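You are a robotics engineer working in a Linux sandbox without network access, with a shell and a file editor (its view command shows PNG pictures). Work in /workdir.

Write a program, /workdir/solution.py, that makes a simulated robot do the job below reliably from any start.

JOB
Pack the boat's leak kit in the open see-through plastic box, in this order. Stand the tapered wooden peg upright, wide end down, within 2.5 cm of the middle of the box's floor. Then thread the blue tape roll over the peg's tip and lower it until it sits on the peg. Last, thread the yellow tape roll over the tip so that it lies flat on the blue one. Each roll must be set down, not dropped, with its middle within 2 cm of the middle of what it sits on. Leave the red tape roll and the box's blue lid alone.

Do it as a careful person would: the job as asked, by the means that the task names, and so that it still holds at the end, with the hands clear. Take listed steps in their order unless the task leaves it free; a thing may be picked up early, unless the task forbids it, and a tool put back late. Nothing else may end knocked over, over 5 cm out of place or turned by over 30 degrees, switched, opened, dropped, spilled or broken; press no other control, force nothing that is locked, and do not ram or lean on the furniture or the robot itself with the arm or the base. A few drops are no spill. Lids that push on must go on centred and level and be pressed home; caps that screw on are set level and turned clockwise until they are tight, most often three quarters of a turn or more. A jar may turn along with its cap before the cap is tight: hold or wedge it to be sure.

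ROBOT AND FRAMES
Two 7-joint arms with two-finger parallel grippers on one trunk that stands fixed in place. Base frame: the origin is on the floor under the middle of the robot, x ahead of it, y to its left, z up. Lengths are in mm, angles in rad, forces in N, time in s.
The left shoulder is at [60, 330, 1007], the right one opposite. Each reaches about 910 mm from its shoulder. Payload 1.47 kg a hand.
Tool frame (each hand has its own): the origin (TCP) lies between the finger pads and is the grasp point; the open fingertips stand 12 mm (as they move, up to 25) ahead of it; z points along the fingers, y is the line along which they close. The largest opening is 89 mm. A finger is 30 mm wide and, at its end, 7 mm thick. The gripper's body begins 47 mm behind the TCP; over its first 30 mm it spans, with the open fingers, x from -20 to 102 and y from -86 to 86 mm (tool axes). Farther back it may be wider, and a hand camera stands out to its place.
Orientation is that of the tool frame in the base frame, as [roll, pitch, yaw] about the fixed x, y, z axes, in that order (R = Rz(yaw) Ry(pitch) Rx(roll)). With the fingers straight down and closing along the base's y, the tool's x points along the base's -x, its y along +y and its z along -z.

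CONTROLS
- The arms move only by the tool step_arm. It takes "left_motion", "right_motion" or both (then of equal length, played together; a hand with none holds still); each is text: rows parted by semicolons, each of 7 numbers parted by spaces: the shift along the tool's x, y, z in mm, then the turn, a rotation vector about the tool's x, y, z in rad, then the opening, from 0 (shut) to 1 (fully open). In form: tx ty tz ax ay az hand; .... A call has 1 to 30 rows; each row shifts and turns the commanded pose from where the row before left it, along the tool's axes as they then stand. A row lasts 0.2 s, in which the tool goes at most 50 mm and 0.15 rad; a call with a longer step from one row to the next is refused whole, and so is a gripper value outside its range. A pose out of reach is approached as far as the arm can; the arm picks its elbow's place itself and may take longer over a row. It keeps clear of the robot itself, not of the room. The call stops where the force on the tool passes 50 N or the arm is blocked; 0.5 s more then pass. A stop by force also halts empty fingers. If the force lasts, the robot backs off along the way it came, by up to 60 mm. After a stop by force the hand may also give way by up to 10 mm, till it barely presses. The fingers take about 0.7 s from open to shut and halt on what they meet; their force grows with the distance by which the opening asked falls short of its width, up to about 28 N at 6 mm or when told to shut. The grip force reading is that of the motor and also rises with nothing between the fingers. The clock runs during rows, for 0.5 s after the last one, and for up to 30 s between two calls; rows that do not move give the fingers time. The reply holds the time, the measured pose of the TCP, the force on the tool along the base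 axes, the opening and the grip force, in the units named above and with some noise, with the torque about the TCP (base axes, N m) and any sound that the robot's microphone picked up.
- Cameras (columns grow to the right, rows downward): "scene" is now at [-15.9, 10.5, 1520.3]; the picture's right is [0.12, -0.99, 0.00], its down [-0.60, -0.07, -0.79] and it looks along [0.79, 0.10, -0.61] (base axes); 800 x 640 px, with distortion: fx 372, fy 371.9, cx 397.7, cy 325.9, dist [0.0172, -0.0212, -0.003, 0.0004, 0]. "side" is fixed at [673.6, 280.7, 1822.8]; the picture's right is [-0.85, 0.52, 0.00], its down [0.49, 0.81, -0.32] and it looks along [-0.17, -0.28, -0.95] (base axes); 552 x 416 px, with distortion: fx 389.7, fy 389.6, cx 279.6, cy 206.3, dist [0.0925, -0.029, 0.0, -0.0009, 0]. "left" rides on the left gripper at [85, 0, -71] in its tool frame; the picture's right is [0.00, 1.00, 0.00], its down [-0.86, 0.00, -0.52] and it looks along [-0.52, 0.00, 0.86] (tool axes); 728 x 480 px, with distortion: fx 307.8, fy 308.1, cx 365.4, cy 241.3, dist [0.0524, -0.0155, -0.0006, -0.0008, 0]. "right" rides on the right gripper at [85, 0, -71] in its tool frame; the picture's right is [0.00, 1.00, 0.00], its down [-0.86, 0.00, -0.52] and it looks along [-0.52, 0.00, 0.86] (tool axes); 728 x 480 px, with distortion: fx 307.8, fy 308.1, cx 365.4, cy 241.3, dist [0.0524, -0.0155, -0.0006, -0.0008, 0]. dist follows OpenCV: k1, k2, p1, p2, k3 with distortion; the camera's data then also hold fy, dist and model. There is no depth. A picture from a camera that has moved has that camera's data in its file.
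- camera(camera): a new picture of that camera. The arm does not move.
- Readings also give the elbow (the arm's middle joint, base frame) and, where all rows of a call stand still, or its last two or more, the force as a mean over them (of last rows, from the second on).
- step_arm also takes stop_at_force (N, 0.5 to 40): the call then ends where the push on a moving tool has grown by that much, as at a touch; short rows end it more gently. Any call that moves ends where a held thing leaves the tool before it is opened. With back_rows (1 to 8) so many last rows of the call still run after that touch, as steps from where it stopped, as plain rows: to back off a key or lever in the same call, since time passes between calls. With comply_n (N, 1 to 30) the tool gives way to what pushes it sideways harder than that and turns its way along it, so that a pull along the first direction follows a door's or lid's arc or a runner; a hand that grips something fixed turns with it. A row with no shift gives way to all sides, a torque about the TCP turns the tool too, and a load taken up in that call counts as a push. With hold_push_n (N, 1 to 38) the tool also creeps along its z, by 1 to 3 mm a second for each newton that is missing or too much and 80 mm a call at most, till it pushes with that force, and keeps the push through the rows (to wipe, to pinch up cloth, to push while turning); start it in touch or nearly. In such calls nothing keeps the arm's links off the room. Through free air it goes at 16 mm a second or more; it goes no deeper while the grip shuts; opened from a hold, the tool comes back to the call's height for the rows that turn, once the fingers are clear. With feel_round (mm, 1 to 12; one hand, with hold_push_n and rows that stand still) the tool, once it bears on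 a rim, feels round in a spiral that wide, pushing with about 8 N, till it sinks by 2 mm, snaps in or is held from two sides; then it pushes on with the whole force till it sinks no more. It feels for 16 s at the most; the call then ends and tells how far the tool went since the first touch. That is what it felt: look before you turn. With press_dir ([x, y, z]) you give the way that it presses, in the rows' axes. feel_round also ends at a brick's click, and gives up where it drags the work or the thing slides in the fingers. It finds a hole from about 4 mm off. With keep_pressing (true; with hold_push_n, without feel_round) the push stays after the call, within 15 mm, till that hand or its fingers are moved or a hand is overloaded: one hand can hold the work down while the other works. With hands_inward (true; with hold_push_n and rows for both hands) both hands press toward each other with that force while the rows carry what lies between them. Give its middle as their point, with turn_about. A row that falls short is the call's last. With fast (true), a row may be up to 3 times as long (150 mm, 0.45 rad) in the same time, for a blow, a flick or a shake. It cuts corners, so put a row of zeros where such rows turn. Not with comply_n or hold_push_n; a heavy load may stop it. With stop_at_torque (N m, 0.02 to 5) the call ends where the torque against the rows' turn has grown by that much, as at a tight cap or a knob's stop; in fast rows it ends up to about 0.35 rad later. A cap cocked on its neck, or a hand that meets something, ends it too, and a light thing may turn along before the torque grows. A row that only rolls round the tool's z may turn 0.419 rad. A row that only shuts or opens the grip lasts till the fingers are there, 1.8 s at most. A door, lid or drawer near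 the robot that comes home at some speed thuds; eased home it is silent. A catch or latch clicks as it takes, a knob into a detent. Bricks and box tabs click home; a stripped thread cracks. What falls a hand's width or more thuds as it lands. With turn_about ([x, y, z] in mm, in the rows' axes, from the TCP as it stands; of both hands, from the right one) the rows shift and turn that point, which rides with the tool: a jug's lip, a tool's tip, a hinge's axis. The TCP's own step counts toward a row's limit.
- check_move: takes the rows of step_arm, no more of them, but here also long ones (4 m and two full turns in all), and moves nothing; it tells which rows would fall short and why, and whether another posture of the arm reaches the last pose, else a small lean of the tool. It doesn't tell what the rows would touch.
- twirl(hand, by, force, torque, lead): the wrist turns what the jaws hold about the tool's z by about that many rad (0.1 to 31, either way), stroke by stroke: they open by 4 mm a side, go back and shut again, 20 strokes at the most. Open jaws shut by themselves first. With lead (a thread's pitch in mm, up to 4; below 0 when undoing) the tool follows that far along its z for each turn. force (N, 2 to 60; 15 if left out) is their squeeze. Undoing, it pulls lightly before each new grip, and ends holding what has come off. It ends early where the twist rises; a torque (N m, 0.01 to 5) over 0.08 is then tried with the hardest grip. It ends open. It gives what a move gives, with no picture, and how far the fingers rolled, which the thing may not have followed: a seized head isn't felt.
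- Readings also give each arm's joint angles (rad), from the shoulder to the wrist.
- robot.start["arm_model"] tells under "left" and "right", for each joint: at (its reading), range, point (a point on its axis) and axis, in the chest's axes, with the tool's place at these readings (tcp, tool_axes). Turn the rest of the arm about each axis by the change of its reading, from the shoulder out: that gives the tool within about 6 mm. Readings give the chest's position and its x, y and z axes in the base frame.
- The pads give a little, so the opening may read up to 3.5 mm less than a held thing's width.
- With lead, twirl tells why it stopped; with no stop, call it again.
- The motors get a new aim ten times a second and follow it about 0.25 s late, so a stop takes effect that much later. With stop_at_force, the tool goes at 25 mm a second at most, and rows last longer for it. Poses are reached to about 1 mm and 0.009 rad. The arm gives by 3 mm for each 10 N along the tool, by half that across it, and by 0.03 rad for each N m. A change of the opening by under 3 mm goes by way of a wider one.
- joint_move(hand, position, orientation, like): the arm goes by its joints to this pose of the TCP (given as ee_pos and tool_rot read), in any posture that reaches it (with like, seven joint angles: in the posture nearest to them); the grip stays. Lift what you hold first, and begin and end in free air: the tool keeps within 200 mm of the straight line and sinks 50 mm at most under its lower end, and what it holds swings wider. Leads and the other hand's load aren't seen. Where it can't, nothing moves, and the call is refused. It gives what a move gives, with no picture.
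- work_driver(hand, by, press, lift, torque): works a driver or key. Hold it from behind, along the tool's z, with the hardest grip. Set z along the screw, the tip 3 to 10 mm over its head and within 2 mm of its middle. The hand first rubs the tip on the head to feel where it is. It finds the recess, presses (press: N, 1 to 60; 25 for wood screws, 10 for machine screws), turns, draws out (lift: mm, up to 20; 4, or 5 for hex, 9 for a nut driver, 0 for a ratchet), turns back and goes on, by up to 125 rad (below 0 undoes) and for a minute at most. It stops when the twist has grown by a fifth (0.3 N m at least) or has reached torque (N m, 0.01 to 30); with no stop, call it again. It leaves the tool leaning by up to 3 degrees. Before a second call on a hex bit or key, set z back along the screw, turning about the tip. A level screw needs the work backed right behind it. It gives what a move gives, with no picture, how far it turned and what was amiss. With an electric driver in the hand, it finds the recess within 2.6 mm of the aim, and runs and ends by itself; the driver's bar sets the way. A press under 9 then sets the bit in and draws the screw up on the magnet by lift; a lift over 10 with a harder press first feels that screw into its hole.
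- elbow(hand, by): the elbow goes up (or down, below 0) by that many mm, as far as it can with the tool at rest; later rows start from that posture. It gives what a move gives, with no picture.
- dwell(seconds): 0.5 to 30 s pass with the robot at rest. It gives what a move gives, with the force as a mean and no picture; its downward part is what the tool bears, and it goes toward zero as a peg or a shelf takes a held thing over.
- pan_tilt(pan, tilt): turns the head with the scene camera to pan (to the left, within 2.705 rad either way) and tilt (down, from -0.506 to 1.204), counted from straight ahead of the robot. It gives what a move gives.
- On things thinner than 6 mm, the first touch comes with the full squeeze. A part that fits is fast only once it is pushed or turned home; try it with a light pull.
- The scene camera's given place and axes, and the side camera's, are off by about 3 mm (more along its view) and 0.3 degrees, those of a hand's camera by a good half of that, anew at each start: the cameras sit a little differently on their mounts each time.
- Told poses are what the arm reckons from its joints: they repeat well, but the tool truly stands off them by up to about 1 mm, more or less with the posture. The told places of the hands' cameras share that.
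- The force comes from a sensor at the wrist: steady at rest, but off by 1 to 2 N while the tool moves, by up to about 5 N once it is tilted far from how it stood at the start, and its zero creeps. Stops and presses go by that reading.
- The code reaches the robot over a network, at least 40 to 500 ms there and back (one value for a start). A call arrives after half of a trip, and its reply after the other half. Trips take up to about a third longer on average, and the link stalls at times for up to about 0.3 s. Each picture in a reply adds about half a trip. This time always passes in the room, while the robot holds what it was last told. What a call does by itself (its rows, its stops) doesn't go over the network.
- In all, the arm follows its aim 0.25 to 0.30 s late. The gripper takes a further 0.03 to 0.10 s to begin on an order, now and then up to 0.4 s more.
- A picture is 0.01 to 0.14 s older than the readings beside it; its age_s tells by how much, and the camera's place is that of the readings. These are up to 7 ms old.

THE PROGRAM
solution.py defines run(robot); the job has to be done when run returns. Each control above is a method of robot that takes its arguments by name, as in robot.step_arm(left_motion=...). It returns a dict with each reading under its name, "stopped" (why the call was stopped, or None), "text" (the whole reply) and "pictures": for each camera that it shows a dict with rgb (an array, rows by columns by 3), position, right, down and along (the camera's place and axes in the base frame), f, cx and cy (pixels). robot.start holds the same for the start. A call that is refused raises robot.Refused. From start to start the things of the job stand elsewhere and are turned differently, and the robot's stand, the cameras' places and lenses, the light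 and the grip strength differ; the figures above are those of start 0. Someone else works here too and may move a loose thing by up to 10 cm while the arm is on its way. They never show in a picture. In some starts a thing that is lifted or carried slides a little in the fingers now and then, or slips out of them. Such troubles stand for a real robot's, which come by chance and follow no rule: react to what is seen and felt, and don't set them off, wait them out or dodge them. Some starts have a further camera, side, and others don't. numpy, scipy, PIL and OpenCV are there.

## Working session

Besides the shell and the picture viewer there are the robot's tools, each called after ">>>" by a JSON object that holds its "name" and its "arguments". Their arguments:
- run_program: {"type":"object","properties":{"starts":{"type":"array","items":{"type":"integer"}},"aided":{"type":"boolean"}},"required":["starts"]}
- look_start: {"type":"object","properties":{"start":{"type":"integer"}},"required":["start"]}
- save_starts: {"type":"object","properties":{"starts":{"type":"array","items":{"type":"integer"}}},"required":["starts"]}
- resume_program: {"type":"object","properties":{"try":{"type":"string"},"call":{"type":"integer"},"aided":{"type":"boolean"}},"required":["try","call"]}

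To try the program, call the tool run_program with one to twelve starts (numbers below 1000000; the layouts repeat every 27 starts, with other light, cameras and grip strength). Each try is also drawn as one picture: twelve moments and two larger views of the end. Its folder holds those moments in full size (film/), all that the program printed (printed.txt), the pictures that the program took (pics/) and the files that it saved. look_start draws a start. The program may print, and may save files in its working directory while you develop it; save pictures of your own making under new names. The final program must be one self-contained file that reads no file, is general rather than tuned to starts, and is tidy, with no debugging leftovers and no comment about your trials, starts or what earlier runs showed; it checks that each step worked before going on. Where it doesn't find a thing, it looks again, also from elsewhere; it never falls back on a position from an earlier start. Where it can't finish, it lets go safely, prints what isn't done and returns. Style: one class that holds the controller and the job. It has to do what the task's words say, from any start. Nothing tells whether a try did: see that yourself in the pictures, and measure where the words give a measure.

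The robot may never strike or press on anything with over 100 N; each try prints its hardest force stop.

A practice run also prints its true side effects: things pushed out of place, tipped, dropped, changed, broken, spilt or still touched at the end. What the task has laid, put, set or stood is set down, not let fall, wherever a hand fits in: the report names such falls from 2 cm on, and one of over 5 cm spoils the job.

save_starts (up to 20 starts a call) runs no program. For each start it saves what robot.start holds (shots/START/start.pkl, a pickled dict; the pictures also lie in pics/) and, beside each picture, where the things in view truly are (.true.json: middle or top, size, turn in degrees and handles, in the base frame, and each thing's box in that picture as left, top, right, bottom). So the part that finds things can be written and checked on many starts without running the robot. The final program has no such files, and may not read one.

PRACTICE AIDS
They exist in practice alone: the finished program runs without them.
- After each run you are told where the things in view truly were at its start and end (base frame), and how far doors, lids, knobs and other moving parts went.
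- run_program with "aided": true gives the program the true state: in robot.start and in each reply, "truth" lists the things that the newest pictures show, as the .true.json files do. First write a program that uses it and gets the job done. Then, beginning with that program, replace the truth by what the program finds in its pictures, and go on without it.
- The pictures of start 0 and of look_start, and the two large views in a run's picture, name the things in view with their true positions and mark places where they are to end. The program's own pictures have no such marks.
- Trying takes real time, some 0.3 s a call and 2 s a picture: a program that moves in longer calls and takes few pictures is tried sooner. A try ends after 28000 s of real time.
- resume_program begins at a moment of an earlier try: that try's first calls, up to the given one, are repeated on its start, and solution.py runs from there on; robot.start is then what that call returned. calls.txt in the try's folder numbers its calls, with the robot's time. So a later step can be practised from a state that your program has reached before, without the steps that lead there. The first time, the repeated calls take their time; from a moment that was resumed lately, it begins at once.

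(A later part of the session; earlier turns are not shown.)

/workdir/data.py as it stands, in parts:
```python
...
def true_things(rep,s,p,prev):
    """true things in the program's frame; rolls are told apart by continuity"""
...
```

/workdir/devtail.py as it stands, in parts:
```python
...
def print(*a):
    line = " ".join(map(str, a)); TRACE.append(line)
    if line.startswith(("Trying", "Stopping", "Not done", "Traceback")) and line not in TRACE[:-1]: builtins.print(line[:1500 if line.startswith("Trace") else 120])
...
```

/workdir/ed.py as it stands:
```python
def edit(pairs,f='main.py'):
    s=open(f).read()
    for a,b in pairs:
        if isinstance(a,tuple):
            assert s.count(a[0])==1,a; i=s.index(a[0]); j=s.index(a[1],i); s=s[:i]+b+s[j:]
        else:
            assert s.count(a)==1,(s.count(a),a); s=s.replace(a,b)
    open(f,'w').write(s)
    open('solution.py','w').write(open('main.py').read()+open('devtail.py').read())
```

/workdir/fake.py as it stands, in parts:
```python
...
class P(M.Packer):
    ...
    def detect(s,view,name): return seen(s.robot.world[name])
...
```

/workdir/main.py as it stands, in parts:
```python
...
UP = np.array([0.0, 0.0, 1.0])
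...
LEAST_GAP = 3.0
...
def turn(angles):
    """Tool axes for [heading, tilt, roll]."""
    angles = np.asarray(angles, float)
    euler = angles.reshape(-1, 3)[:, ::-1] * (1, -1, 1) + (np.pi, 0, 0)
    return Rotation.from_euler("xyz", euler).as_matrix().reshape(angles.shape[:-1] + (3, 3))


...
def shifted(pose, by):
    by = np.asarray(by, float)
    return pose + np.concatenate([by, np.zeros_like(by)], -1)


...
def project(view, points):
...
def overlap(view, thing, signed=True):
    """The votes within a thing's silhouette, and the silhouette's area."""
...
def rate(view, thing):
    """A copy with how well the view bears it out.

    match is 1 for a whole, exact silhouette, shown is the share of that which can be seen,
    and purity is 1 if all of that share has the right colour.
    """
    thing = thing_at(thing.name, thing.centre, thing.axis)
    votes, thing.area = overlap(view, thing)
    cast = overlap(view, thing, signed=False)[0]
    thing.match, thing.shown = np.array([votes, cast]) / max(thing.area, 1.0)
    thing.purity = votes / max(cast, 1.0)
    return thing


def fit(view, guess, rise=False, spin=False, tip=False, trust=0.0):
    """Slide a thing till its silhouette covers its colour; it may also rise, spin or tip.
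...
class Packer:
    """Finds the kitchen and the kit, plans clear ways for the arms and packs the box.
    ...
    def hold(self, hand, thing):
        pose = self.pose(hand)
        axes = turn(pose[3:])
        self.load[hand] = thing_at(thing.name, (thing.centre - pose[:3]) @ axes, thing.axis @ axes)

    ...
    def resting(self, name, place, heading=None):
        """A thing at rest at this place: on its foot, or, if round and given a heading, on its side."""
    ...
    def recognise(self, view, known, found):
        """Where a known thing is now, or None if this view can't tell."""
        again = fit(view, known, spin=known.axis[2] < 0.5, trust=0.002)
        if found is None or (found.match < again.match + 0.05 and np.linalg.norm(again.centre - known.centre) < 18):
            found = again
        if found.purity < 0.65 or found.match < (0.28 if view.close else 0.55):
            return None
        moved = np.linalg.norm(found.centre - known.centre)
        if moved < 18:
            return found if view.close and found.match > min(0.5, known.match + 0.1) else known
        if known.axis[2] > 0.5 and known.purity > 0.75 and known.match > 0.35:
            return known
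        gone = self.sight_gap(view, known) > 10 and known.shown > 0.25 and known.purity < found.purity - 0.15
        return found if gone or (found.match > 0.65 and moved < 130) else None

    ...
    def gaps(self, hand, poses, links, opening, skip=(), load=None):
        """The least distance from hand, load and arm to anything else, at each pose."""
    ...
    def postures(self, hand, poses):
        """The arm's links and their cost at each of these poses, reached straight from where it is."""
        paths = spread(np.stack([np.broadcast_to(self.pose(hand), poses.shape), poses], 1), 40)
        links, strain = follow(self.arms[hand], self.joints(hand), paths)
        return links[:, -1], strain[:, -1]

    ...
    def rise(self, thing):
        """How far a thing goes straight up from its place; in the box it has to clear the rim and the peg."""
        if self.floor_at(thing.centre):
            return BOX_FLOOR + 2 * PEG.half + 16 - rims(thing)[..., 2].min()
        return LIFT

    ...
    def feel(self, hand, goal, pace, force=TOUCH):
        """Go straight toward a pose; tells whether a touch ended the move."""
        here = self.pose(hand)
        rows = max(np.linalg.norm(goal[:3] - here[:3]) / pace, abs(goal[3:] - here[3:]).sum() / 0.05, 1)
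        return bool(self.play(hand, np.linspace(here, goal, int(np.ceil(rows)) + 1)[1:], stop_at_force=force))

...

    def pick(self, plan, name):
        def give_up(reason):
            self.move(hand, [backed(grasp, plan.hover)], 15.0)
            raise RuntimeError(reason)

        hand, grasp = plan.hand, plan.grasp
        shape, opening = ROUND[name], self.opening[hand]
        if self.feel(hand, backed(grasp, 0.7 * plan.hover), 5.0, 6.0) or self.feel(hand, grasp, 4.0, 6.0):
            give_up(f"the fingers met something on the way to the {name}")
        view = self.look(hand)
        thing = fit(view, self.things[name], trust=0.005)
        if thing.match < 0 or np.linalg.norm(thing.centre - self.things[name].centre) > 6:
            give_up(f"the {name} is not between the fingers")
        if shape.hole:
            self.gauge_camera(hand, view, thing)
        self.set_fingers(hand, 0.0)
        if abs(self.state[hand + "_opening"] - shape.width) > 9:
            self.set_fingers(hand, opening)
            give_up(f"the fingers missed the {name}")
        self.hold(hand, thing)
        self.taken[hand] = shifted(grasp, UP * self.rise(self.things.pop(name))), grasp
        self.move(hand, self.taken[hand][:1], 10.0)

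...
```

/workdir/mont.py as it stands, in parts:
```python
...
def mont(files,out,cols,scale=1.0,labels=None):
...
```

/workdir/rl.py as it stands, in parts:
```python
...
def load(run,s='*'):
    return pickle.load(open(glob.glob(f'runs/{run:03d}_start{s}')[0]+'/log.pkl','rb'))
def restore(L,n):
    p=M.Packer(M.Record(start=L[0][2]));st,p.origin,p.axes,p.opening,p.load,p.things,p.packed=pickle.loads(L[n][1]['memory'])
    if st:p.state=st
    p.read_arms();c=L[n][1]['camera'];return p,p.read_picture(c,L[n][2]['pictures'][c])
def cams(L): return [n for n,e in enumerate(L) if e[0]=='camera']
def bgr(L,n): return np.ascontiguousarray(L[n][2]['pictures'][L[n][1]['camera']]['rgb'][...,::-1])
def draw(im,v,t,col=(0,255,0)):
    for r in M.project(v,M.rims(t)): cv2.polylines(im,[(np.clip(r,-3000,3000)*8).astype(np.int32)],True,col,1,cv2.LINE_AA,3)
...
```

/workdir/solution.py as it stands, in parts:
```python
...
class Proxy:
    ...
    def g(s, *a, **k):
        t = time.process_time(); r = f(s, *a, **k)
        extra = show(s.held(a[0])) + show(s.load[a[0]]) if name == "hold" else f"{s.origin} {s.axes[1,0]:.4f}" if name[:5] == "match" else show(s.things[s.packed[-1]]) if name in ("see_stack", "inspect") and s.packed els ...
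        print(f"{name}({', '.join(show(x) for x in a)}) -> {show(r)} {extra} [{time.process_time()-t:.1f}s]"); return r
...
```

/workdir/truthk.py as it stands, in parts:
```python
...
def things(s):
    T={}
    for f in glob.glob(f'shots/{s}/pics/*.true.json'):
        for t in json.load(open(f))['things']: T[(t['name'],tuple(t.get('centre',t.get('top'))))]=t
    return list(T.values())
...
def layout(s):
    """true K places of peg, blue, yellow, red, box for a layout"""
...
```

```bash
cd /workdir && cp main.py main_v12.py && cat stage_lie.py t_stage.py; (OMP_NUM_THREADS=1 timeout 500 python t_stage.py stage_lie.py 0 3 6 9 2 > f1.txt 2>&1 &); OMP_NUM_THREADS=1 timeout 500 python t_stage.py stage_lie.py 15 21 12 20 25 > f2.txt 2>&1; sleep 20; cat f1.txt f2.txt | grep -v "strain\|route fail" | uniq -c | cut -c1-330
```

```text
# ======================= practice staging: lay the peg gently on its side, forget it, go on
_step = Packer.take_step
def lay(self, hand, headings):
    for heading in headings:
        places = self.stopovers("peg", [heading])
        costs = [self.holds(hand, p, HOVER, self.load[hand])[0][0] for p in places]
        if min(costs) < NO_WAY:
            self.put_aside(hand, places[np.argmin(costs)])
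            print("Trying staged", self.things["peg"].centre, self.things["peg"].axis)
            del self.things["peg"]
            raise RuntimeError("staged: the peg lies on its side")
    raise RuntimeError("cannot stage")
def staged(self, in_doubt):
    n = getattr(self, "stage", 0)
    if n >= 2: return _step(self, in_doubt)
    if in_doubt or "peg" not in self.things or "box" not in self.things: self.survey(["peg", "box"][:1 + ("box" not in self.things)])
    rng = np.random.default_rng(int(abs(self.robot.start["left_ee_pos"][0]) * 10))
    plan = self.reach_for("peg")
    self.pick(plan, "peg")
    self.stage = n + 1
    lay(self, plan.hand, rng.uniform(-np.pi, np.pi, 6) if n else (2.8, -2.8, 3.1))
Packer.take_step = staged
import sys,main as M
exec(open(sys.argv[1]).read(),vars(M))
from fake import *
for s in map(int,sys.argv[2:]): trial(s)
      1 Trying staged [ 60.   280.    14.17] [-0.93  0.33 -0.13]
      1 Trying again: staged: the peg lies on its side
      1 Trying again: cannot stage
      1 0 OK cpu 24 sim 185 calls 81 pics 30 R pick peg h10 t35 put [ 60. 280.  14.] h143 t-61; R pick peg h160 t-18 put [ 60. 500.  37.] h30 t80; L pick peg h-13 t35 put [ 62. 113.  41.] h-10 t35; L pick blue h-10 t40 put [ 62. 113.  51.] h-10 t40; L pick yellow h-10 t45 put [ 62. 113.  69.] h-20 t45;
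      1 Trying staged [ 60.   340.    14.17] [-0.93  0.33 -0.13]
      1 Trying again: staged: the peg lies on its side
      1 Trying staged [ 60.   340.    14.15] [-0.64  0.76 -0.13]
      1 Trying again: staged: the peg lies on its side
      1 3 OK cpu 30 sim 219 calls 97 pics 33 R pick peg h0 t40 put [ 60. 340.  14.] h147 t-56; R pick peg h160 t-18 put [ 60. 340.  14.] h130 t-18; R pick peg h130 t-18 put [ 60. 420.  37.] h10 t80; L pick peg h-24 t35 put [ 71. 173.  41.] h10 t35; L pick blue h0 t40 put [ 71. 173.  51.] h10 t40; L pick yellow h-10 t45 put [ 71.
      1 Trying staged [ 60.   280.    14.17] [-0.93  0.33 -0.13]
      1 Trying again: staged: the peg lies on its side
      1 Trying staged [ 85.   400.    14.16] [-0.9  -0.41 -0.13]
      1 Trying again: staged: the peg lies on its side
      1 Trying again: the hand has no room to set the peg down
      1 6 OK cpu 44 sim 270 calls 117 pics 40 R pick peg h-30 t30 put [ 60. 280.  14.] h139 t-66; R pick peg h160 t-18 put [ 85. 400.  14.] h205 t-18; R pick peg h205 t-18 put [ 85. 400.  37.] h50 t80; R pick peg h1 t45 put [ 80. 108.  41.] h-0 t45; R pick blue h50 t40 put [ 80. 108.  51.] h-0 t40; L pick yellow h30 t45 put [ 60
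      1 Trying staged [ 60.   520.    14.17] [-0.93  0.33 -0.13]
      1 Trying again: staged: the peg lies on its side
      1 Trying staged [150.   600.    14.16] [-0.96  0.26 -0.13]
      1 Trying again: staged: the peg lies on its side
      1 15 OK cpu 45 sim 265 calls 116 pics 36 L pick peg h-10 t35 put [ 60. 520.  14.] h143 t-61; L pick peg h160 t-18 put [150. 600.  14.] h165 t-18; L pick peg h165 t-18 put [ 60. 440.  37.] h10 t80; R pick peg h42 t35 put [ 80. 108.  41.] h0 t35; R pick blue h200 t-30 put [ 80. 108.  51.] h170 t-30; L pick yellow h-0 t45 put
      1 Trying staged [ 60.   460.    14.17] [-0.93  0.33 -0.13]
      1 Trying again: staged: the peg lies on its side
      1 Trying staged [ 60.   460.    14.17] [ 0.27  0.95 -0.13]
      1 Trying again: staged: the peg lies on its side
      1 21 OK cpu 29 sim 235 calls 100 pics 33 L pick peg h-80 t45 put [ 60. 460.  14.] h-188 t-52; L pick peg h-200 t-18 put [ 60. 460.  14.] h74 t-18; L pick peg h74 t-18 put [ 60. 260.  37.] h-20 t80; R pick peg h-42 t45 put [ 80. 108.  41.] h-20 t45; R pick blue h-10 t50 put [ 80. 108.  51.] h-0 t50; R pick yellow h0 t45 put
      1 Trying staged [ 60.   360.    14.17] [-0.93  0.33 -0.13]
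      1 Trying again: staged: the peg lies on its side
      1    SHORT [10.24 17.13  8.24 -3.86 -0.26  8.25]
      1    SHORT [21.84 14.6  10.24 -1.54 -0.28  1.11]
      1    SHORT [21.95 11.87 10.06 -1.11 -0.   -1.44]
      1    joints [ 0.72  0.88  0.02  0.64 -0.23  1.84 -0.81]
      1 Trying again: the right arm did not get there (None)
      1    SHORT [  1.81   0.59  55.2   42.88 -51.44  -0.97]
      1    SHORT [  16.7    10.02  119.62  102.08 -134.81   -3.58]
      1    SHORT [  29.08   16.22  143.23  135.4  -198.73   -6.72]
      1    SHORT [  34.92   15.99  154.2   151.33 -248.76  -11.19]
      1    SHORT [  35.27   12.29  156.82  152.17 -267.07  -14.8 ]
      1    SHORT [  32.94    9.3   150.03  158.82 -290.41  -15.13]
      1    SHORT [  20.71    3.56  140.51  169.37 -332.49  -12.48]
      1    SHORT [   1.31   -4.25  136.61  172.76 -367.96   -8.67]
      1    SHORT [ -11.68   -1.08  239.08  200.09 -470.55   -7.61]
      1    SHORT [ -18.45  258.76  270.93   70.21 -636.97  103.06]
      1    SHORT [  69.17   24.27 -201.99   66.07 -284.48   76.92]
      1    SHORT [-108.12   70.57  179.     45.23 -469.81   -1.11]
      1    SHORT [ -55.5   256.29  118.25  -55.24 -497.27   65.02]
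      1    SHORT [ -34.92  189.39  282.46 -125.55 -598.44  -42.52]
      1    SHORT [   5.23  295.36   64.83 -194.38 -411.55   -1.17]
      1    joints [-0.31  1.17 -0.09 -0.05 -0.76  3.11 -1.51]
      1 Traceback (most recent call last):
      1   File "/workdir/t_stage.py", line 4, in <module>
      1     for s in map(int,sys.argv[2:]): trial(s)
      1                                     ~~~~~^^^
      1   File "/workdir/fake.py", line 63, in trial
      1     t=time.process_time();p.run()
      1                           ~~~~~^^
      1   File "/workdir/main.py", line 1248, in run
      1     self.take_step(in_doubt=failures > 0)
      1     ~~~~~~~~~~~~~~^^^^^^^^^^^^^^^^^^^^^^^
      1   File "<string>", line 16, in staged
      1   File "/workdir/main.py", line 1208, in take_step
      1     self.survey([name] + ["box"] * ("box" not in self.things))
      1     ~~~~~~~~~~~^^^^^^^^^^^^^^^^^^^^^^^^^^^^^^^^^^^^^^^^^^^^^^^
      1   File "/workdir/main.py", line 682, in survey
      1     self.park(hand)
      1     ~~~~~~~~~^^^^^^
      1   File "/workdir/main.py", line 1002, in park
      1     if not self.travel_to_any(hand, self.parks[hand]) and self.travel_to_any(hand, [backed_off]):
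      1            ~~~~~~~~~~~~~~~~~~^^^^^^^^^^^^^^^^^^^^^^^^
      1   File "/workdir/main.py", line 966, in travel_to_any
      1     self.move(hand, corners, 28.0 if self.load[hand] else 40.0)
      1     ~~~~~~~~~^^^^^^^^^^^^^^^^^^^^^^^^^^^^^^^^^^^^^^^^^^^^^^^^^^
      1   File "/workdir/main.py", line 958, in move
      1     self.play(hand, poses[max(reached - 4, 0):max(reached, 1)][::-1])
      1     ~~~~~~~~~^^^^^^^^^^^^^^^^^^^^^^^^^^^^^^^^^^^^^^^^^^^^^^^^^^^^^^^^
      1   File "/workdir/main.py", line 928, in play
      1     self.state = self.robot.step_arm(**{hand + "_motion": text}, **options)
      1                  ~~~~~~~~~~~~~~~~~~~^^^^^^^^^^^^^^^^^^^^^^^^^^^^^^^^^^^^^^^
      1   File "/workdir/fake.py", line 16, in step_arm
      1     assert len(rows)<=30 and np.linalg.norm(rows[:,:3],axis=1).max()<=50 and np.linalg.norm(rows[:,3:6],axis=1).max()<=.15,rows
      1            ^^^^^^^^^^^^^^^^^^^^^^^^^^^^^^^^^^^^^^^^^^^^^^^^^^^^^^^^^^^^^^^^^^^^^^^^^^^^^^^^^^^^^^^^^^^^^^^^^^^^^^^^^^^^^^^
      1 AssertionError: [[  96.59 -193.97   76.78   -0.58    0.95    0.16    0.58]
      1  [ -13.69   -9.33   -0.31    0.      0.04   -0.04    0.58]
      1  [  -6.62   -4.96   -0.44    0.      0.02   -0.02    0.58]
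      1  [  15.02   -9.3     0.78    0.     -0.     -0.05    0.58]]
```

```bash
cd /workdir && cat main.py devtail.py stage_lie.py > solution.py
```

```text
(no output)
```

>>> {"name": "run_program", "arguments": {"starts": [0,3,15,21], "aided": true}}

```text
start 0: the program ran to its end; ended at 304 s after 114 calls; force stops 0; side effects: none; picture: runs/018_start0/film.png
truly, at the start (base frame, mm): softwood bung middle [644.0, 46.0, 947.0], turned 79.0 degrees; blue box top [627.0, -185.0, 914.0], turned 93.0 degrees; insulating tape roll middle [700.0, 214.0, 919.0], turned 77.0 degrees; insulating tape roll middle [807.0, 229.0, 919.0], turned -2.0 degrees; food box middle [627.0, -185.0, 944.0], turned 93.0 degrees; upper basket key middle [736.0, -115.0, 1180.0], slid to -0.0 (shut 0.0, open 3.0); lower basket key middle [736.0, -115.0, 1070.0], slid to -0.0 (shut 0.0, open 3.0); air fryer heat dial middle [724.0, -115.0, 985.0], turned to 140.0 degrees (shut 0.0, open 210.0); insulating tape roll middle [630.0, 300.0, 919.0], turned -90.0 degrees; upper air fryer drawer middle [810.0, 22.0, 1179.0], slid to 0.0 (shut 0.0, open 220.0)
truly, at the end (base frame, mm): softwood bung middle [624.0, -185.0, 951.0], turned 167.0 degrees; blue box top [627.0, -185.0, 914.0], turned 93.0 degrees; insulating tape roll middle [624.0, -185.0, 961.0], turned 76.0 degrees; insulating tape roll middle [625.0, -184.0, 979.0], turned -22.0 degrees; food box middle [627.0, -185.0, 944.0], turned 93.0 degrees; insulating tape roll middle [630.0, 300.0, 919.0], turned -90.0 degrees; upper basket key middle [736.0, -115.0, 1180.0], slid to -0.0 (shut 0.0, open 3.0); lower basket key middle [736.0, -115.0, 1070.0], slid to -0.0 (shut 0.0, open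 3.0); microwave door middle [658.0, -544.0, 1222.0], turned to 0.0 degrees (shut 0.0, open 100.0); air fryer heat dial middle [724.0, -115.0, 985.0], turned to 140.0 degrees (shut 0.0, open 210.0); lid middle [700.0, 480.0, 915.0], turned -90.0 degrees
truly, parts that move: upper basket key slides from 0 (shut) to 3 (open) mm: -0 at the start, -0 to -0 on the way, -0 at the end; lower basket key slides from 0 (shut) to 3 (open) mm: -0 at the start, -0 to -0 on the way, -0 at the end; air fryer heat dial turns from 0 (shut) to 210 (open) degrees: 140 at the start, 140 to 140 on the way, 140 at the end; upper air fryer drawer slides from 0 (shut) to 220 (open) mm: 0 at the start, 0 to 0 on the way, 0 at the end; microwave door turns from 0 (shut) to 100 (open) degrees: 0 at the start, 0 to 0 on the way, 0 at the end; lower air fryer drawer slides from 0 (shut) to 220 (open) mm: 0 at the start, 0 to 0 on the way, 0 at the end; dry goods drawer slides from 0 (shut) to 450 (open) mm: 0 at the start, 0 to 0 on the way, 0 at the end; mug cupboard door turns from 0 (shut) to 100 (open) degrees: 0 at the start, 0 to 0 on the way, 0 at the end
Trying staged [ 59.5  280.81  14.35] [-0.93  0.33 -0.14]
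Trying again: staged: the peg lies on its side
Trying again: cannot stage

start 3: the program ran to its end; ended at 291 s after 133 calls; force stops 0; side effects: none; picture: runs/018_start3/film.png
truly, at the start (base frame, mm): softwood bung middle [642.0, 47.0, 947.0], turned -61.0 degrees; blue box top [636.0, -125.0, 914.0], turned -81.0 degrees; insulating tape roll middle [728.0, 302.0, 919.0], turned 27.0 degrees; insulating tape roll middle [714.0, 199.0, 919.0], turned 55.0 degrees; insulating tape roll middle [630.0, 300.0, 919.0], turned -90.0 degrees; upper basket key middle [736.0, -115.0, 1180.0], slid to -0.0 (shut 0.0, open 3.0); food box middle [636.0, -125.0, 944.0], turned -81.0 degrees; lower basket key middle [736.0, -115.0, 1070.0], slid to -0.0 (shut 0.0, open 3.0); air fryer heat dial middle [724.0, -115.0, 985.0], turned to 140.0 degrees (shut 0.0, open 210.0); lid middle [700.0, 480.0, 915.0], turned -90.0 degrees
truly, at the end (base frame, mm): softwood bung middle [640.0, -128.0, 951.0], turned -10.0 degrees; blue box top [636.0, -125.0, 914.0], turned -81.0 degrees; insulating tape roll middle [640.0, -128.0, 961.0], turned 26.0 degrees; insulating tape roll middle [641.0, -128.0, 979.0], turned 48.0 degrees; insulating tape roll middle [630.0, 300.0, 919.0], turned -90.0 degrees; food box middle [636.0, -125.0, 944.0], turned -81.0 degrees; upper basket key middle [736.0, -115.0, 1180.0], slid to -0.0 (shut 0.0, open 3.0); microwave door middle [658.0, -544.0, 1222.0], turned to 0.0 degrees (shut 0.0, open 100.0); lower basket key middle [736.0, -115.0, 1070.0], slid to -0.0 (shut 0.0, open 3.0); air fryer heat dial middle [724.0, -115.0, 985.0], turned to 140.0 degrees (shut 0.0, open 210.0); lid middle [700.0, 480.0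, 915.0], turned -90.0 degrees
truly, parts that move: upper basket key slides from 0 (shut) to 3 (open) mm: -0 at the start, -0 to -0 on the way, -0 at the end; lower basket key slides from 0 (shut) to 3 (open) mm: -0 at the start, -0 to -0 on the way, -0 at the end; air fryer heat dial turns from 0 (shut) to 210 (open) degrees: 140 at the start, 140 to 140 on the way, 140 at the end; microwave door turns from 0 (shut) to 100 (open) degrees: 0 at the start, 0 to 0 on the way, 0 at the end; upper air fryer drawer slides from 0 (shut) to 220 (open) mm: 0 at the start, 0 to 0 on the way, 0 at the end; lower air fryer drawer slides from 0 (shut) to 220 (open) mm: 0 at the start, 0 to 0 on the way, 0 at the end; dry goods drawer slides from 0 (shut) to 450 (open) mm: 0 at the start, 0 to 0 on the way, 0 at the end
Trying staged [ 60.53 339.56  14.25] [-0.93  0.33 -0.13]
Trying again: staged: the peg lies on its side
Trying staged [ 59.89 340.26  14.24] [-0.64  0.76 -0.13]

start 15: the program ran to its end; ended at 406 s after 172 calls; force stops 0; side effects: none; picture: runs/018_start15/film.png
truly, at the start (base frame, mm): softwood bung middle [769.0, 269.0, 947.0], turned 22.0 degrees; blue box top [645.0, -140.0, 914.0], turned -90.0 degrees; insulating tape roll middle [670.0, 47.0, 919.0], turned -36.0 degrees; insulating tape roll middle [791.0, 368.0, 919.0], turned -51.0 degrees; upper basket key middle [736.0, -65.0, 1180.0], slid to -0.0 (shut 0.0, open 3.0); lower basket key middle [736.0, -65.0, 1070.0], slid to -0.0 (shut 0.0, open 3.0); food box middle [645.0, -140.0, 944.0], turned -90.0 degrees; air fryer heat dial middle [724.0, -65.0, 985.0], turned to 140.0 degrees (shut 0.0, open 210.0); upper air fryer drawer middle [810.0, 72.0,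 1179.0], slid to 0.0 (shut 0.0, open 220.0); lower air fryer drawer middle [810.0, 72.0, 995.0], slid to 0.0 (shut 0.0, open 220.0); potato middle [863.0, -10.0, 1327.0], turned -60.0 degrees
truly, at the end (base frame, mm): softwood bung middle [648.0, -140.0, 951.0], turned 39.0 degrees; blue box top [645.0, -140.0, 914.0], turned -90.0 degrees; insulating tape roll middle [648.0, -140.0, 961.0], turned -66.0 degrees; insulating tape roll middle [649.0, -140.0, 979.0], turned -102.0 degrees; insulating tape roll middle [630.0, 350.0, 919.0], turned -90.0 degrees; food box middle [645.0, -140.0, 944.0], turned -90.0 degrees; microwave door middle [658.0, -494.0, 1222.0], turned to 0.0 degrees (shut 0.0, open 100.0); upper basket key middle [736.0, -65.0, 1180.0], slid to -0.0 (shut 0.0, open 3.0); lower basket key middle [736.0, -65.0, 1070.0], slid to -0.0 (shut 0.0, open 3.0); air fryer heat dial middle [724.0, -65.0, 985.0], turned to 140.0 degrees (shut 0.0, open 210.0); lid middle [700.0, 530.0, 915.0], turned -90.0 degrees; mug cupboard door middle [594.0, -550.0, 874.0], turned to 0.0 degrees (shut 0.0, open 100.0)
truly, parts that move: upper basket key slides from 0 (shut) to 3 (open) mm: -0 at the start, -0 to -0 on the way, -0 at the end; lower basket key slides from 0 (shut) to 3 (open) mm: -0 at the start, -0 to -0 on the way, -0 at the end; air fryer heat dial turns from 0 (shut) to 210 (open) degrees: 140 at the start, 140 to 140 on the way, 140 at the end; upper air fryer drawer slides from 0 (shut) to 220 (open) mm: 0 at the start, 0 to 0 on the way, 0 at the end; lower air fryer drawer slides from 0 (shut) to 220 (open) mm: 0 at the start, 0 to 0 on the way, 0 at the end; microwave door turns from 0 (shut) to 100 (open) degrees: 0 at the start, 0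 to 0 on the way, 0 at the end; mug cupboard door turns from 0 (shut) to 100 (open) degrees: 0 at the start, 0 to 0 on the way, 0 at the end; dry goods drawer slides from 0 (shut) to 450 (open) mm: 0 at the start, 0 to 0 on the way, 0 at the end
Trying staged [ 60.34 519.87  14.43] [-0.93  0.33 -0.14]
Trying again: staged: the peg lies on its side
Trying staged [149.75 600.15  14.23] [-0.96  0.26 -0.13]
Trying again: the peg is not between the fingers

start 21: the program ran to its end; ended at 250 s after 91 calls; force stops 0; side effects: bung tipped; picture: runs/018_start21/film.png
truly, at the start (base frame, mm): softwood bung middle [720.0, 261.0, 947.0], turned 23.0 degrees; blue box top [873.0, -102.0, 914.0], turned -45.0 degrees; insulating tape roll middle [709.0, 53.0, 919.0], turned -67.0 degrees; insulating tape roll middle [636.0, 279.0, 919.0], turned -146.0 degrees; insulating tape roll middle [516.0, 234.0, 919.0], turned -45.0 degrees; lid middle [438.0, 410.0, 915.0], turned -45.0 degrees
truly, at the end (base frame, mm): softwood bung middle [615.0, 133.0, 925.0], turned -63.0 degrees; blue box top [873.0, -102.0, 914.0], turned -45.0 degrees; insulating tape roll middle [709.0, 53.0, 919.0], turned -67.0 degrees; insulating tape roll middle [636.0, 279.0, 919.0], turned -146.0 degrees; lid middle [438.0, 410.0, 915.0], turned -45.0 degrees; flat cheese box middle [587.0, 700.0, 1134.0], turned -40.0 degrees; flat cheese box middle [580.0, 707.0, 1105.0], turned -45.0 degrees; bread bin lid middle [555.0, 711.0, 1066.0], turned -45.0 degrees; insulating tape roll middle [516.0, 234.0, 919.0], turned -45.0 degrees; bread bin middle [565.0, 721.0, 978.0], turned -45.0 degrees; slate board middle [558.0, 714.0, 913.0], turned -45.0 degrees
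truly, parts that move: lower basket key slides from 0 (shut) to 3 (open) mm: -0 at the start, -0 to -0 on the way, -0 at the end; upper basket key slides from 0 (shut) to 3 (open) mm: -0 at the start, -0 to -0 on the way, -0 at the end; air fryer heat dial turns from 0 (shut) to 210 (open) degrees: 140 at the start, 140 to 140 on the way, 140 at the end; upper air fryer drawer slides from 0 (shut) to 220 (open) mm: 0 at the start, 0 to 0 on the way, 0 at the end; lower air fryer drawer slides from 0 (shut) to 220 (open) mm: 0 at the start, 0 to 0 on the way, 0 at the end; dry goods drawer slides from 0 (shut) to 450 (open) mm: 0 at the start, 0 to 0 on the way, 0 at the end
Trying staged [ 60.35 460.1   14.22] [-0.93  0.33 -0.13]
Trying again: staged: the peg lies on its side
Trying again: the peg is no longer where it was
Trying again: the peg is not between the fingers
Not done: stand the peg in the middle of the box
Not done: seat the blue roll on the peg
Not done: lay the yellow roll on the blue one
```

```bash
cd /workdir && cp main.py solution.py; for s in 21 15; do echo == $s; grep -E "camera|Trying|detect\(<>, peg|^plan\(peg" runs/018_start$s/trace.txt | awk '/staged: the peg/{f=1} f' | sed -E 's/ +\[[0-9.]+s\]//; s/detect\(<>, peg\) -> //' | cut -c1-110 | tr '\n' ' ' | sed 's/Trying/\nTrying/g' | cut -c1-900 | head -6; echo; done
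```

```text
== 21

Trying again: staged: the peg lies on its side   #28 camera scene <peg [ 59.4 460.5  37.5] [0. 0. 1.] m0.64 p0.95>   #30 camera left <peg [ 69.  457.5  14.2] [-0.94  0.32 -0.13] m0.63 p0.97> plan(peg) -> <plan left [ 50.94 463.64  30.55  -3.47  -0.31   0.  ] <peg [ 60.  460.   37.5] [0. 0. 1.] m0.00    #33 camera left <peg [ 32.9 469.   37.5] [0. 0. 1.] m0.65 p0.70> 
Trying again: the peg is no longer where it was   #37 camera scene <peg [ 57.6 461.4  37.5] [0. 0. 1.] m0.63 p0.93>   #39 camera left <peg [ 86.3 460.8  37.5] [0. 0. 1.] m0.64 p0.95> plan(peg) -> <plan right [ 79.25 458.22  61.05   0.35   0.79  -0.  ] None>   #42 camera right <peg [ 64.1 456.2  14.2] [-0.94  0.31 -0.13] m0.71 p1.00>   #44 camera right <peg [ 64.8 458.5  14.2] [-0.93  0.34 -0.13] m0.71 p1.00>   #47 camera right 
Trying again: the peg is not between the fingers   #51 camera scene <peg [ 59.4 460.6  37.5] [0. 0. 1.] m0.64 p0.96>   #53 camera right <peg [ 62.5 462.4  14.2] [-0.96  0.25 -0.13] m0.64 p1.00> plan(peg) -> <plan right [ 67.71 446.91  61.05  -0.17   0.79  -0.  ] None>   #55 camera right <peg [ 62.5 459.7  14.2] [-0.94  0.3  -0.13] m0.71 p1.00>   #57 camera right <peg [ 64.8 457.7  14.2] [-0.93  0.35 -0.13] m0.71 p1.00>   #60 camera right 
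Trying again: the peg is not between the fingers   #64 camera scene <peg [ 59.7 460.8  37.5] [0. 0. 1.] m0.64 p0.94>   #66 camera right <peg [ 62.9 463.4  14.2] [-0.95  0.29 -0.13] m0.65 p1.00> plan(peg) -> <plan right [ 70.15 440.56  59.62   0.7    0.96  -0.  ] None>   #68 camera right <peg [ 63.9 455.9  14.2] [-0.94  0.32 -0.13] m0.70 p1.00>   #71 camera right 
Trying again: the peg is not between the fingers   #75 camera scene <peg [ 59.4 460.9  37.5] [0. 0. 1.] m0.64 p0.94>   #77 camera left <peg [ 68.6 458.4  14.2] [-0.94  0.31 -0.13] m0.63 p0.99> plan(peg) -> <plan left [ 50.45 464.26  30.55  -3.45  -0.31  -0.  ] <peg [ 60.  260.   37.5] [0. 0. 1.] m0.00    #80 camera left <peg [ 33.1 468.5  37.5] [0. 0. 1.] m0.64 p0.68> 

== 15

Trying again: staged: the peg lies on its side   #29 camera scene <peg [ 54.5 524.4  14.2] [-0.92  0.37 -0.13] m0.67 p1.00>   #31 camera left <peg [ 61.5 522.4  14.2] [-0.94  0.3  -0.13] m0.71 p0.99> plan(peg) -> <plan left [ 42.64 528.28  30.55   2.83  -0.31  -0.  ] <peg [ 60.  440.   37.5] [0. 0. 1.] m0.00    #34 camera left <peg [ 51.8 524.8  14.2] [-0.94  0.31 -0.13] m0.80 p0.99>   #37 camera left   #41 camera left 
Trying staged [149.75 600.15  14.23] [-0.96  0.26 -0.13] 
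Trying again: staged: the peg lies on its side   #52 camera scene <peg [153.  601.5  14.2] [-0.96  0.23 -0.13] m0.62 p1.00>   #54 camera left <peg [157.6 598.6  14.2] [-0.97  0.21 -0.13] m0.70 p1.00> plan(peg) -> <plan left [138.94 602.89  30.57   2.92  -0.31   0.  ] <peg [ 60.  440.   37.5] [0. 0. 1.] m0.00    #57 camera left <peg [151.9 602.5  14.2] [-0.97  0.22 -0.13] m0.67 p0.99>   #60 camera left 
Trying again: the peg is not between the fingers   #65 camera scene <peg [153.  602.   14.2] [-0.96  0.25 -0.13] m0.62 p1.00>   #67 camera left <peg [157.4 598.5  14.2] [-0.97  0.22 -0.13] m0.70 p1.00> plan(peg) -> <plan left [138.76 602.87  30.57   2.92  -0.31   0.  ] <peg [ 60.  440.   37.5] [0. 0. 1.] m0.00    #70 camera left <peg [151.2 602.5  14.2] [-0.97  0.22 -0.13] m0.67 p0.99>   #73 camera left   #78 camera left plan(peg) -> <plan right [ 55.66 436.31  62.28   0.73   0.61   0.  ] None>   #87 camera right <peg [ 73.8 381.2  37.5] [0. 0. 1.] m0.83 p1.00> plan(peg) -> <plan right [ 68.02 379.13  62.24   0.35   0.61  -0.  ] None>   #89 camera right <peg [ 73.  383.5  37.5] [0. 0. 1.] m0.89 p1.00>   #91 camera right <peg [ 72.8 383.3  37.5] [0. 0. 1.] m0.90 p1.00>   #94 camera right   #97 camera scene   #99 camera right   #101 camera right   #109 camera right   #112 camera right   #1
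```

```bash
cd /workdir && cat > t_lie.py <<'E'
from data import *
import sys
run,s=int(sys.argv[1]),int(sys.argv[2]);L=load(run,s);ims=[];prev=layout(s)
for n in map(int,sys.argv[3:]):
    p,v=restore(L,n);T=true_things(L[n][2],s,p,prev)['peg'];k=p.things.get('peg')
    d=p.detect(v,'peg');im=bgr(L,n);f=lambda t:f"{t.centre.round()} z{t.axis[2]:.0f} m{t.match:.2f} p{t.purity:.2f} sum{M.overlap(v,t)[0]:.0f}"
    out=f'{n} true {T.centre.round()} | det {f(d)}';draw(im,v,d,(0,0,255))
    if k:
        a=M.fit(v,k,spin=k.axis[2]<.5,trust=.002);out+=f' | again {f(a)}';draw(im,v,a)
    l=M.fit(v,p.resting('peg',T.centre,2.8),spin=True);out+=f' | lying {f(l)}'
    print(out);c=M.project(v,T.centre).astype(int);im=cv2.copyMakeBorder(im,150,150,150,150,0);ims.append(im[c[1]+30:c[1]+270,c[0]+30:c[0]+270])
mont(ims,'viz/a.png',4,1.3,list(map(int,sys.argv[3:])))
E
OMP_NUM_THREADS=1 python t_lie.py 18 21 28 30 33 39 42 44 47 53
```

```text
28 true [ 64. 458.  15.] | det [ 59. 461.  38.] z1 m0.64 p0.95 sum327 | lying [ 69. 457.  14.] z-0 m1.00 p1.00 sum344
30 true [ 64. 458.  15.] | det [ 69. 458.  14.] z-0 m0.63 p0.97 sum1806 | again [ 86. 461.  38.] z1 m0.70 p0.93 sum1264 | lying [ 69. 458.  14.] z-0 m0.71 p0.97 sum1805
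33 true [ 64. 458.  15.] | det [ 33. 469.  38.] z1 m0.65 p0.70 sum5789 | again [ 51. 462.  14.] z-0 m0.97 p1.00 sum6408 | lying [ 51. 462.  14.] z-0 m0.97 p1.00 sum6408
39 true [ 64. 458.  15.] | det [ 86. 461.  38.] z1 m0.64 p0.95 sum1215 | again [ 86. 461.  38.] z1 m0.68 p0.95 sum1215 | lying [ 69. 457.  14.] z-0 m0.67 p0.97 sum1682
42 true [ 64. 458.  15.] | det [ 64. 456.  14.] z-0 m0.71 p1.00 sum5032 | again [ 81. 453.  38.] z1 m1.00 p1.00 sum2890 | lying [ 64. 456.  14.] z-0 m1.00 p1.00 sum5032
44 true [ 64. 458.  15.] | det [ 65. 459.  14.] z-0 m0.71 p1.00 sum4971 | again [ 79. 455.  38.] z1 m1.00 p1.00 sum2964 | lying [ 65. 459.  14.] z-0 m1.00 p1.00 sum4971
47 true [ 64. 458.  15.] | det [ 61. 460.  38.] z1 m0.90 p0.94 sum6070 | again [ 61. 460.  38.] z1 m0.90 p0.94 sum6070 | lying [ 60. 460.  14.] z-0 m0.94 p0.97 sum9909
53 true [ 64. 458.  15.] | det [ 63. 462.  14.] z-0 m0.64 p1.00 sum2251 | again [ 75. 446.  38.] z1 m0.66 p0.79 sum1202 | lying [ 62. 462.  14.] z-0 m1.00 p1.00 sum2251
```

View /workdir/viz/a.png

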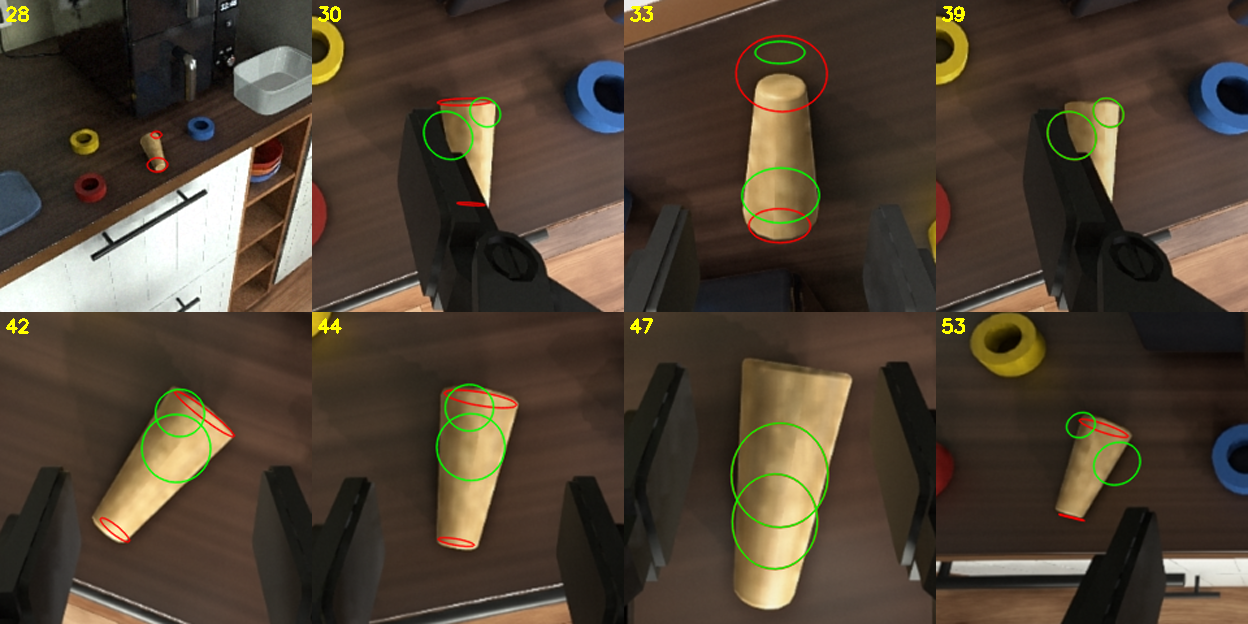

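```bash
cd /workdir && python - <<'E'
from ed import edit
edit([
("""    votes, thing.area = overlap(view, thing)
    cast = overlap(view, thing, signed=False)[0]
    thing.match, thing.shown = np.array([votes, cast]) / max(thing.area, 1.0)
    thing.purity = votes / max(cast, 1.0)
""","""    thing.votes, thing.area = overlap(view, thing)
    cast = overlap(view, thing, signed=False)[0]
    thing.match, thing.shown = np.array([thing.votes, cast]) / max(thing.area, 1.0)
    thing.purity = thing.votes / max(cast, 1.0)
"""),
("""        if found is None or (found.match < again.match + 0.05 and np.linalg.norm(again.centre - known.centre) < 18):
""","""        if found and abs(found.axis[2] - again.axis[2]) > 0.5 and np.linalg.norm(found.centre - again.centre) < 50:
            if view.close and found.purity > 0.9 and found.votes > 1.35 * again.votes:
                return found    # it rests in another way than was thought
            found = max(found, again, key=lambda thing: thing.votes)
        if found is None or (found.match < again.match + 0.05 and np.linalg.norm(again.centre - known.centre) < 18):
"""),
("""        if thing.match < 0 or np.linalg.norm(thing.centre - self.things[name].centre) > 6:
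            give_up(f"the {name} is not between the fingers")
""","""        offset = thing.centre - self.things[name].centre
        if thing.match < 0 or (np.linalg.norm(offset) > 6 and not self.edge_over(hand, offset, name)):
            give_up(f"the {name} is not between the fingers")
"""),
("""        self.hold(hand, thing)
        self.taken[hand] = shifted(grasp, UP * self.rise(self.things.pop(name))), grasp
""","""        self.hold(hand, thing)
        self.taken[hand] = shifted(self.pose(hand), UP * self.rise(self.things.pop(name))), self.pose(hand)
"""),
("""    def pick(self, plan, name):
""",'''    def edge_over(self, hand, offset, name):
        """Shift open fingers a little along the thing between them, if there is room; tells whether they did."""
        pose = shifted(self.pose(hand), offset)
        room = self.gaps(hand, pose[None], self.postures(hand, pose[None])[0], self.opening[hand], [name])[0]
        slight = np.linalg.norm(offset) < 18 and abs(offset @ turn(pose[3:])[:, 1]) < 8
        return slight and room > LEAST_GAP and not self.feel(hand, pose, 3.0, 6.0)

    def pick(self, plan, name):
'''),
])
E
cp main.py solution.py
cat > t_cmp.py <<'E'
from data import *
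import sys,importlib
O=importlib.import_module(sys.argv[1]);N=0
for d in sorted(glob.glob(sys.argv[2])):
    if not glob.glob(d+'/log.pkl'):continue
    L=pickle.load(open(d+'/log.pkl','rb'))
    for n in cams(L):
        mem=pickle.loads(L[n][1]['memory'])
        if not mem[5] or any(mem[4].values()):continue
        p,v=restore(L,n)
        for name in M.ROUND:
            if name in p.packed or name not in p.things:continue
            f=p.detect(v,name);k=M.rate(v,p.things[name]);N+=1
            if f is None or abs(f.axis[2]-k.axis[2])<.5:continue
            a=p.recognise(v,k,f);b=O.Packer.recognise(p,v,k,f);g=M.fit(v,k,spin=k.axis[2]<.5,trust=.002)
            print(d[5:],n,L[n][1]['camera'][0],name,f'ratio {f.votes/g.votes:.2f} p{f.purity:.2f}','old',b and round(b.axis[2]),'new',a and round(a.axis[2]),flush=True)
print(N)
E
(OMP_NUM_THREADS=1 python t_cmp.py main_v12 'runs/01[0-2]_*' > f1.txt 2>&1 &); OMP_NUM_THREADS=1 python t_cmp.py main_v12 'runs/01[378]_*' | tail -40; sleep 30; tail -20 f1.txt
```

```text
017_start3243 6 r peg ratio 0.81 p1.00 old 1 new 1
017_start3251 6 r peg ratio 0.85 p1.00 old 1 new 1
017_start3261 12 l red ratio 1.02 p0.84 old 1 new 1
017_start3261 16 l red ratio 1.02 p0.85 old 1 new 1
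018_start0 10 r red ratio 1.08 p0.92 old 1 new 1
018_start0 32 r peg ratio 1.44 p1.00 old 0 new 0
018_start21 30 l peg ratio 1.43 p0.97 old 0 new 0
018_start21 33 l peg ratio 0.90 p0.70 old None new 0
018_start21 42 r peg ratio 1.74 p1.00 old 1 new 0
018_start21 44 r peg ratio 1.68 p1.00 old 1 new 0
018_start21 53 r peg ratio 1.87 p1.00 old 1 new 0
018_start21 55 r peg ratio 1.62 p1.00 old 1 new 0
018_start21 57 r peg ratio 1.65 p1.00 old 1 new 0
018_start21 66 r peg ratio 1.88 p1.00 old 1 new 0
018_start21 68 r peg ratio 1.81 p1.00 old 1 new 0
018_start21 71 r peg ratio 1.78 p1.00 old 1 new 0
018_start21 77 l peg ratio 1.45 p0.99 old 0 new 0
018_start21 80 l peg ratio 0.89 p0.68 old None new 0
018_start21 86 l peg ratio 1.41 p0.98 old 0 new 0
018_start21 89 l peg ratio 0.89 p0.68 old None new 0
018_start3 6 r peg ratio 0.82 p1.00 old 1 new 1
852
010_start20 6 r yellow ratio 1.52 p0.87 old None new None
010_start25 7 r peg ratio 1.22 p0.99 old 1 new 1
010_start25 10 s peg ratio 1.05 p1.00 old 1 new 1
012_start1019 6 r yellow ratio 1.54 p0.88 old None new None
744
```

```bash
cd /workdir && python - <<'E'
from ed import edit
edit([
("""            if view.close and found.purity > 0.9 and found.votes > 1.35 * again.votes:
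                return found    # it rests in another way than was thought
""","""            if found.name == "peg" and view.close and found.purity > 0.9 and found.votes > 1.35 * again.votes:
                return found    # a standing peg's outline can fit within a lying one's
"""),
])
E
cp main.py main_v13.py; cat main.py devtail.py stage_lie.py > solution.py; awk 'length>120' main.py | wc -l
```

```text
0
```

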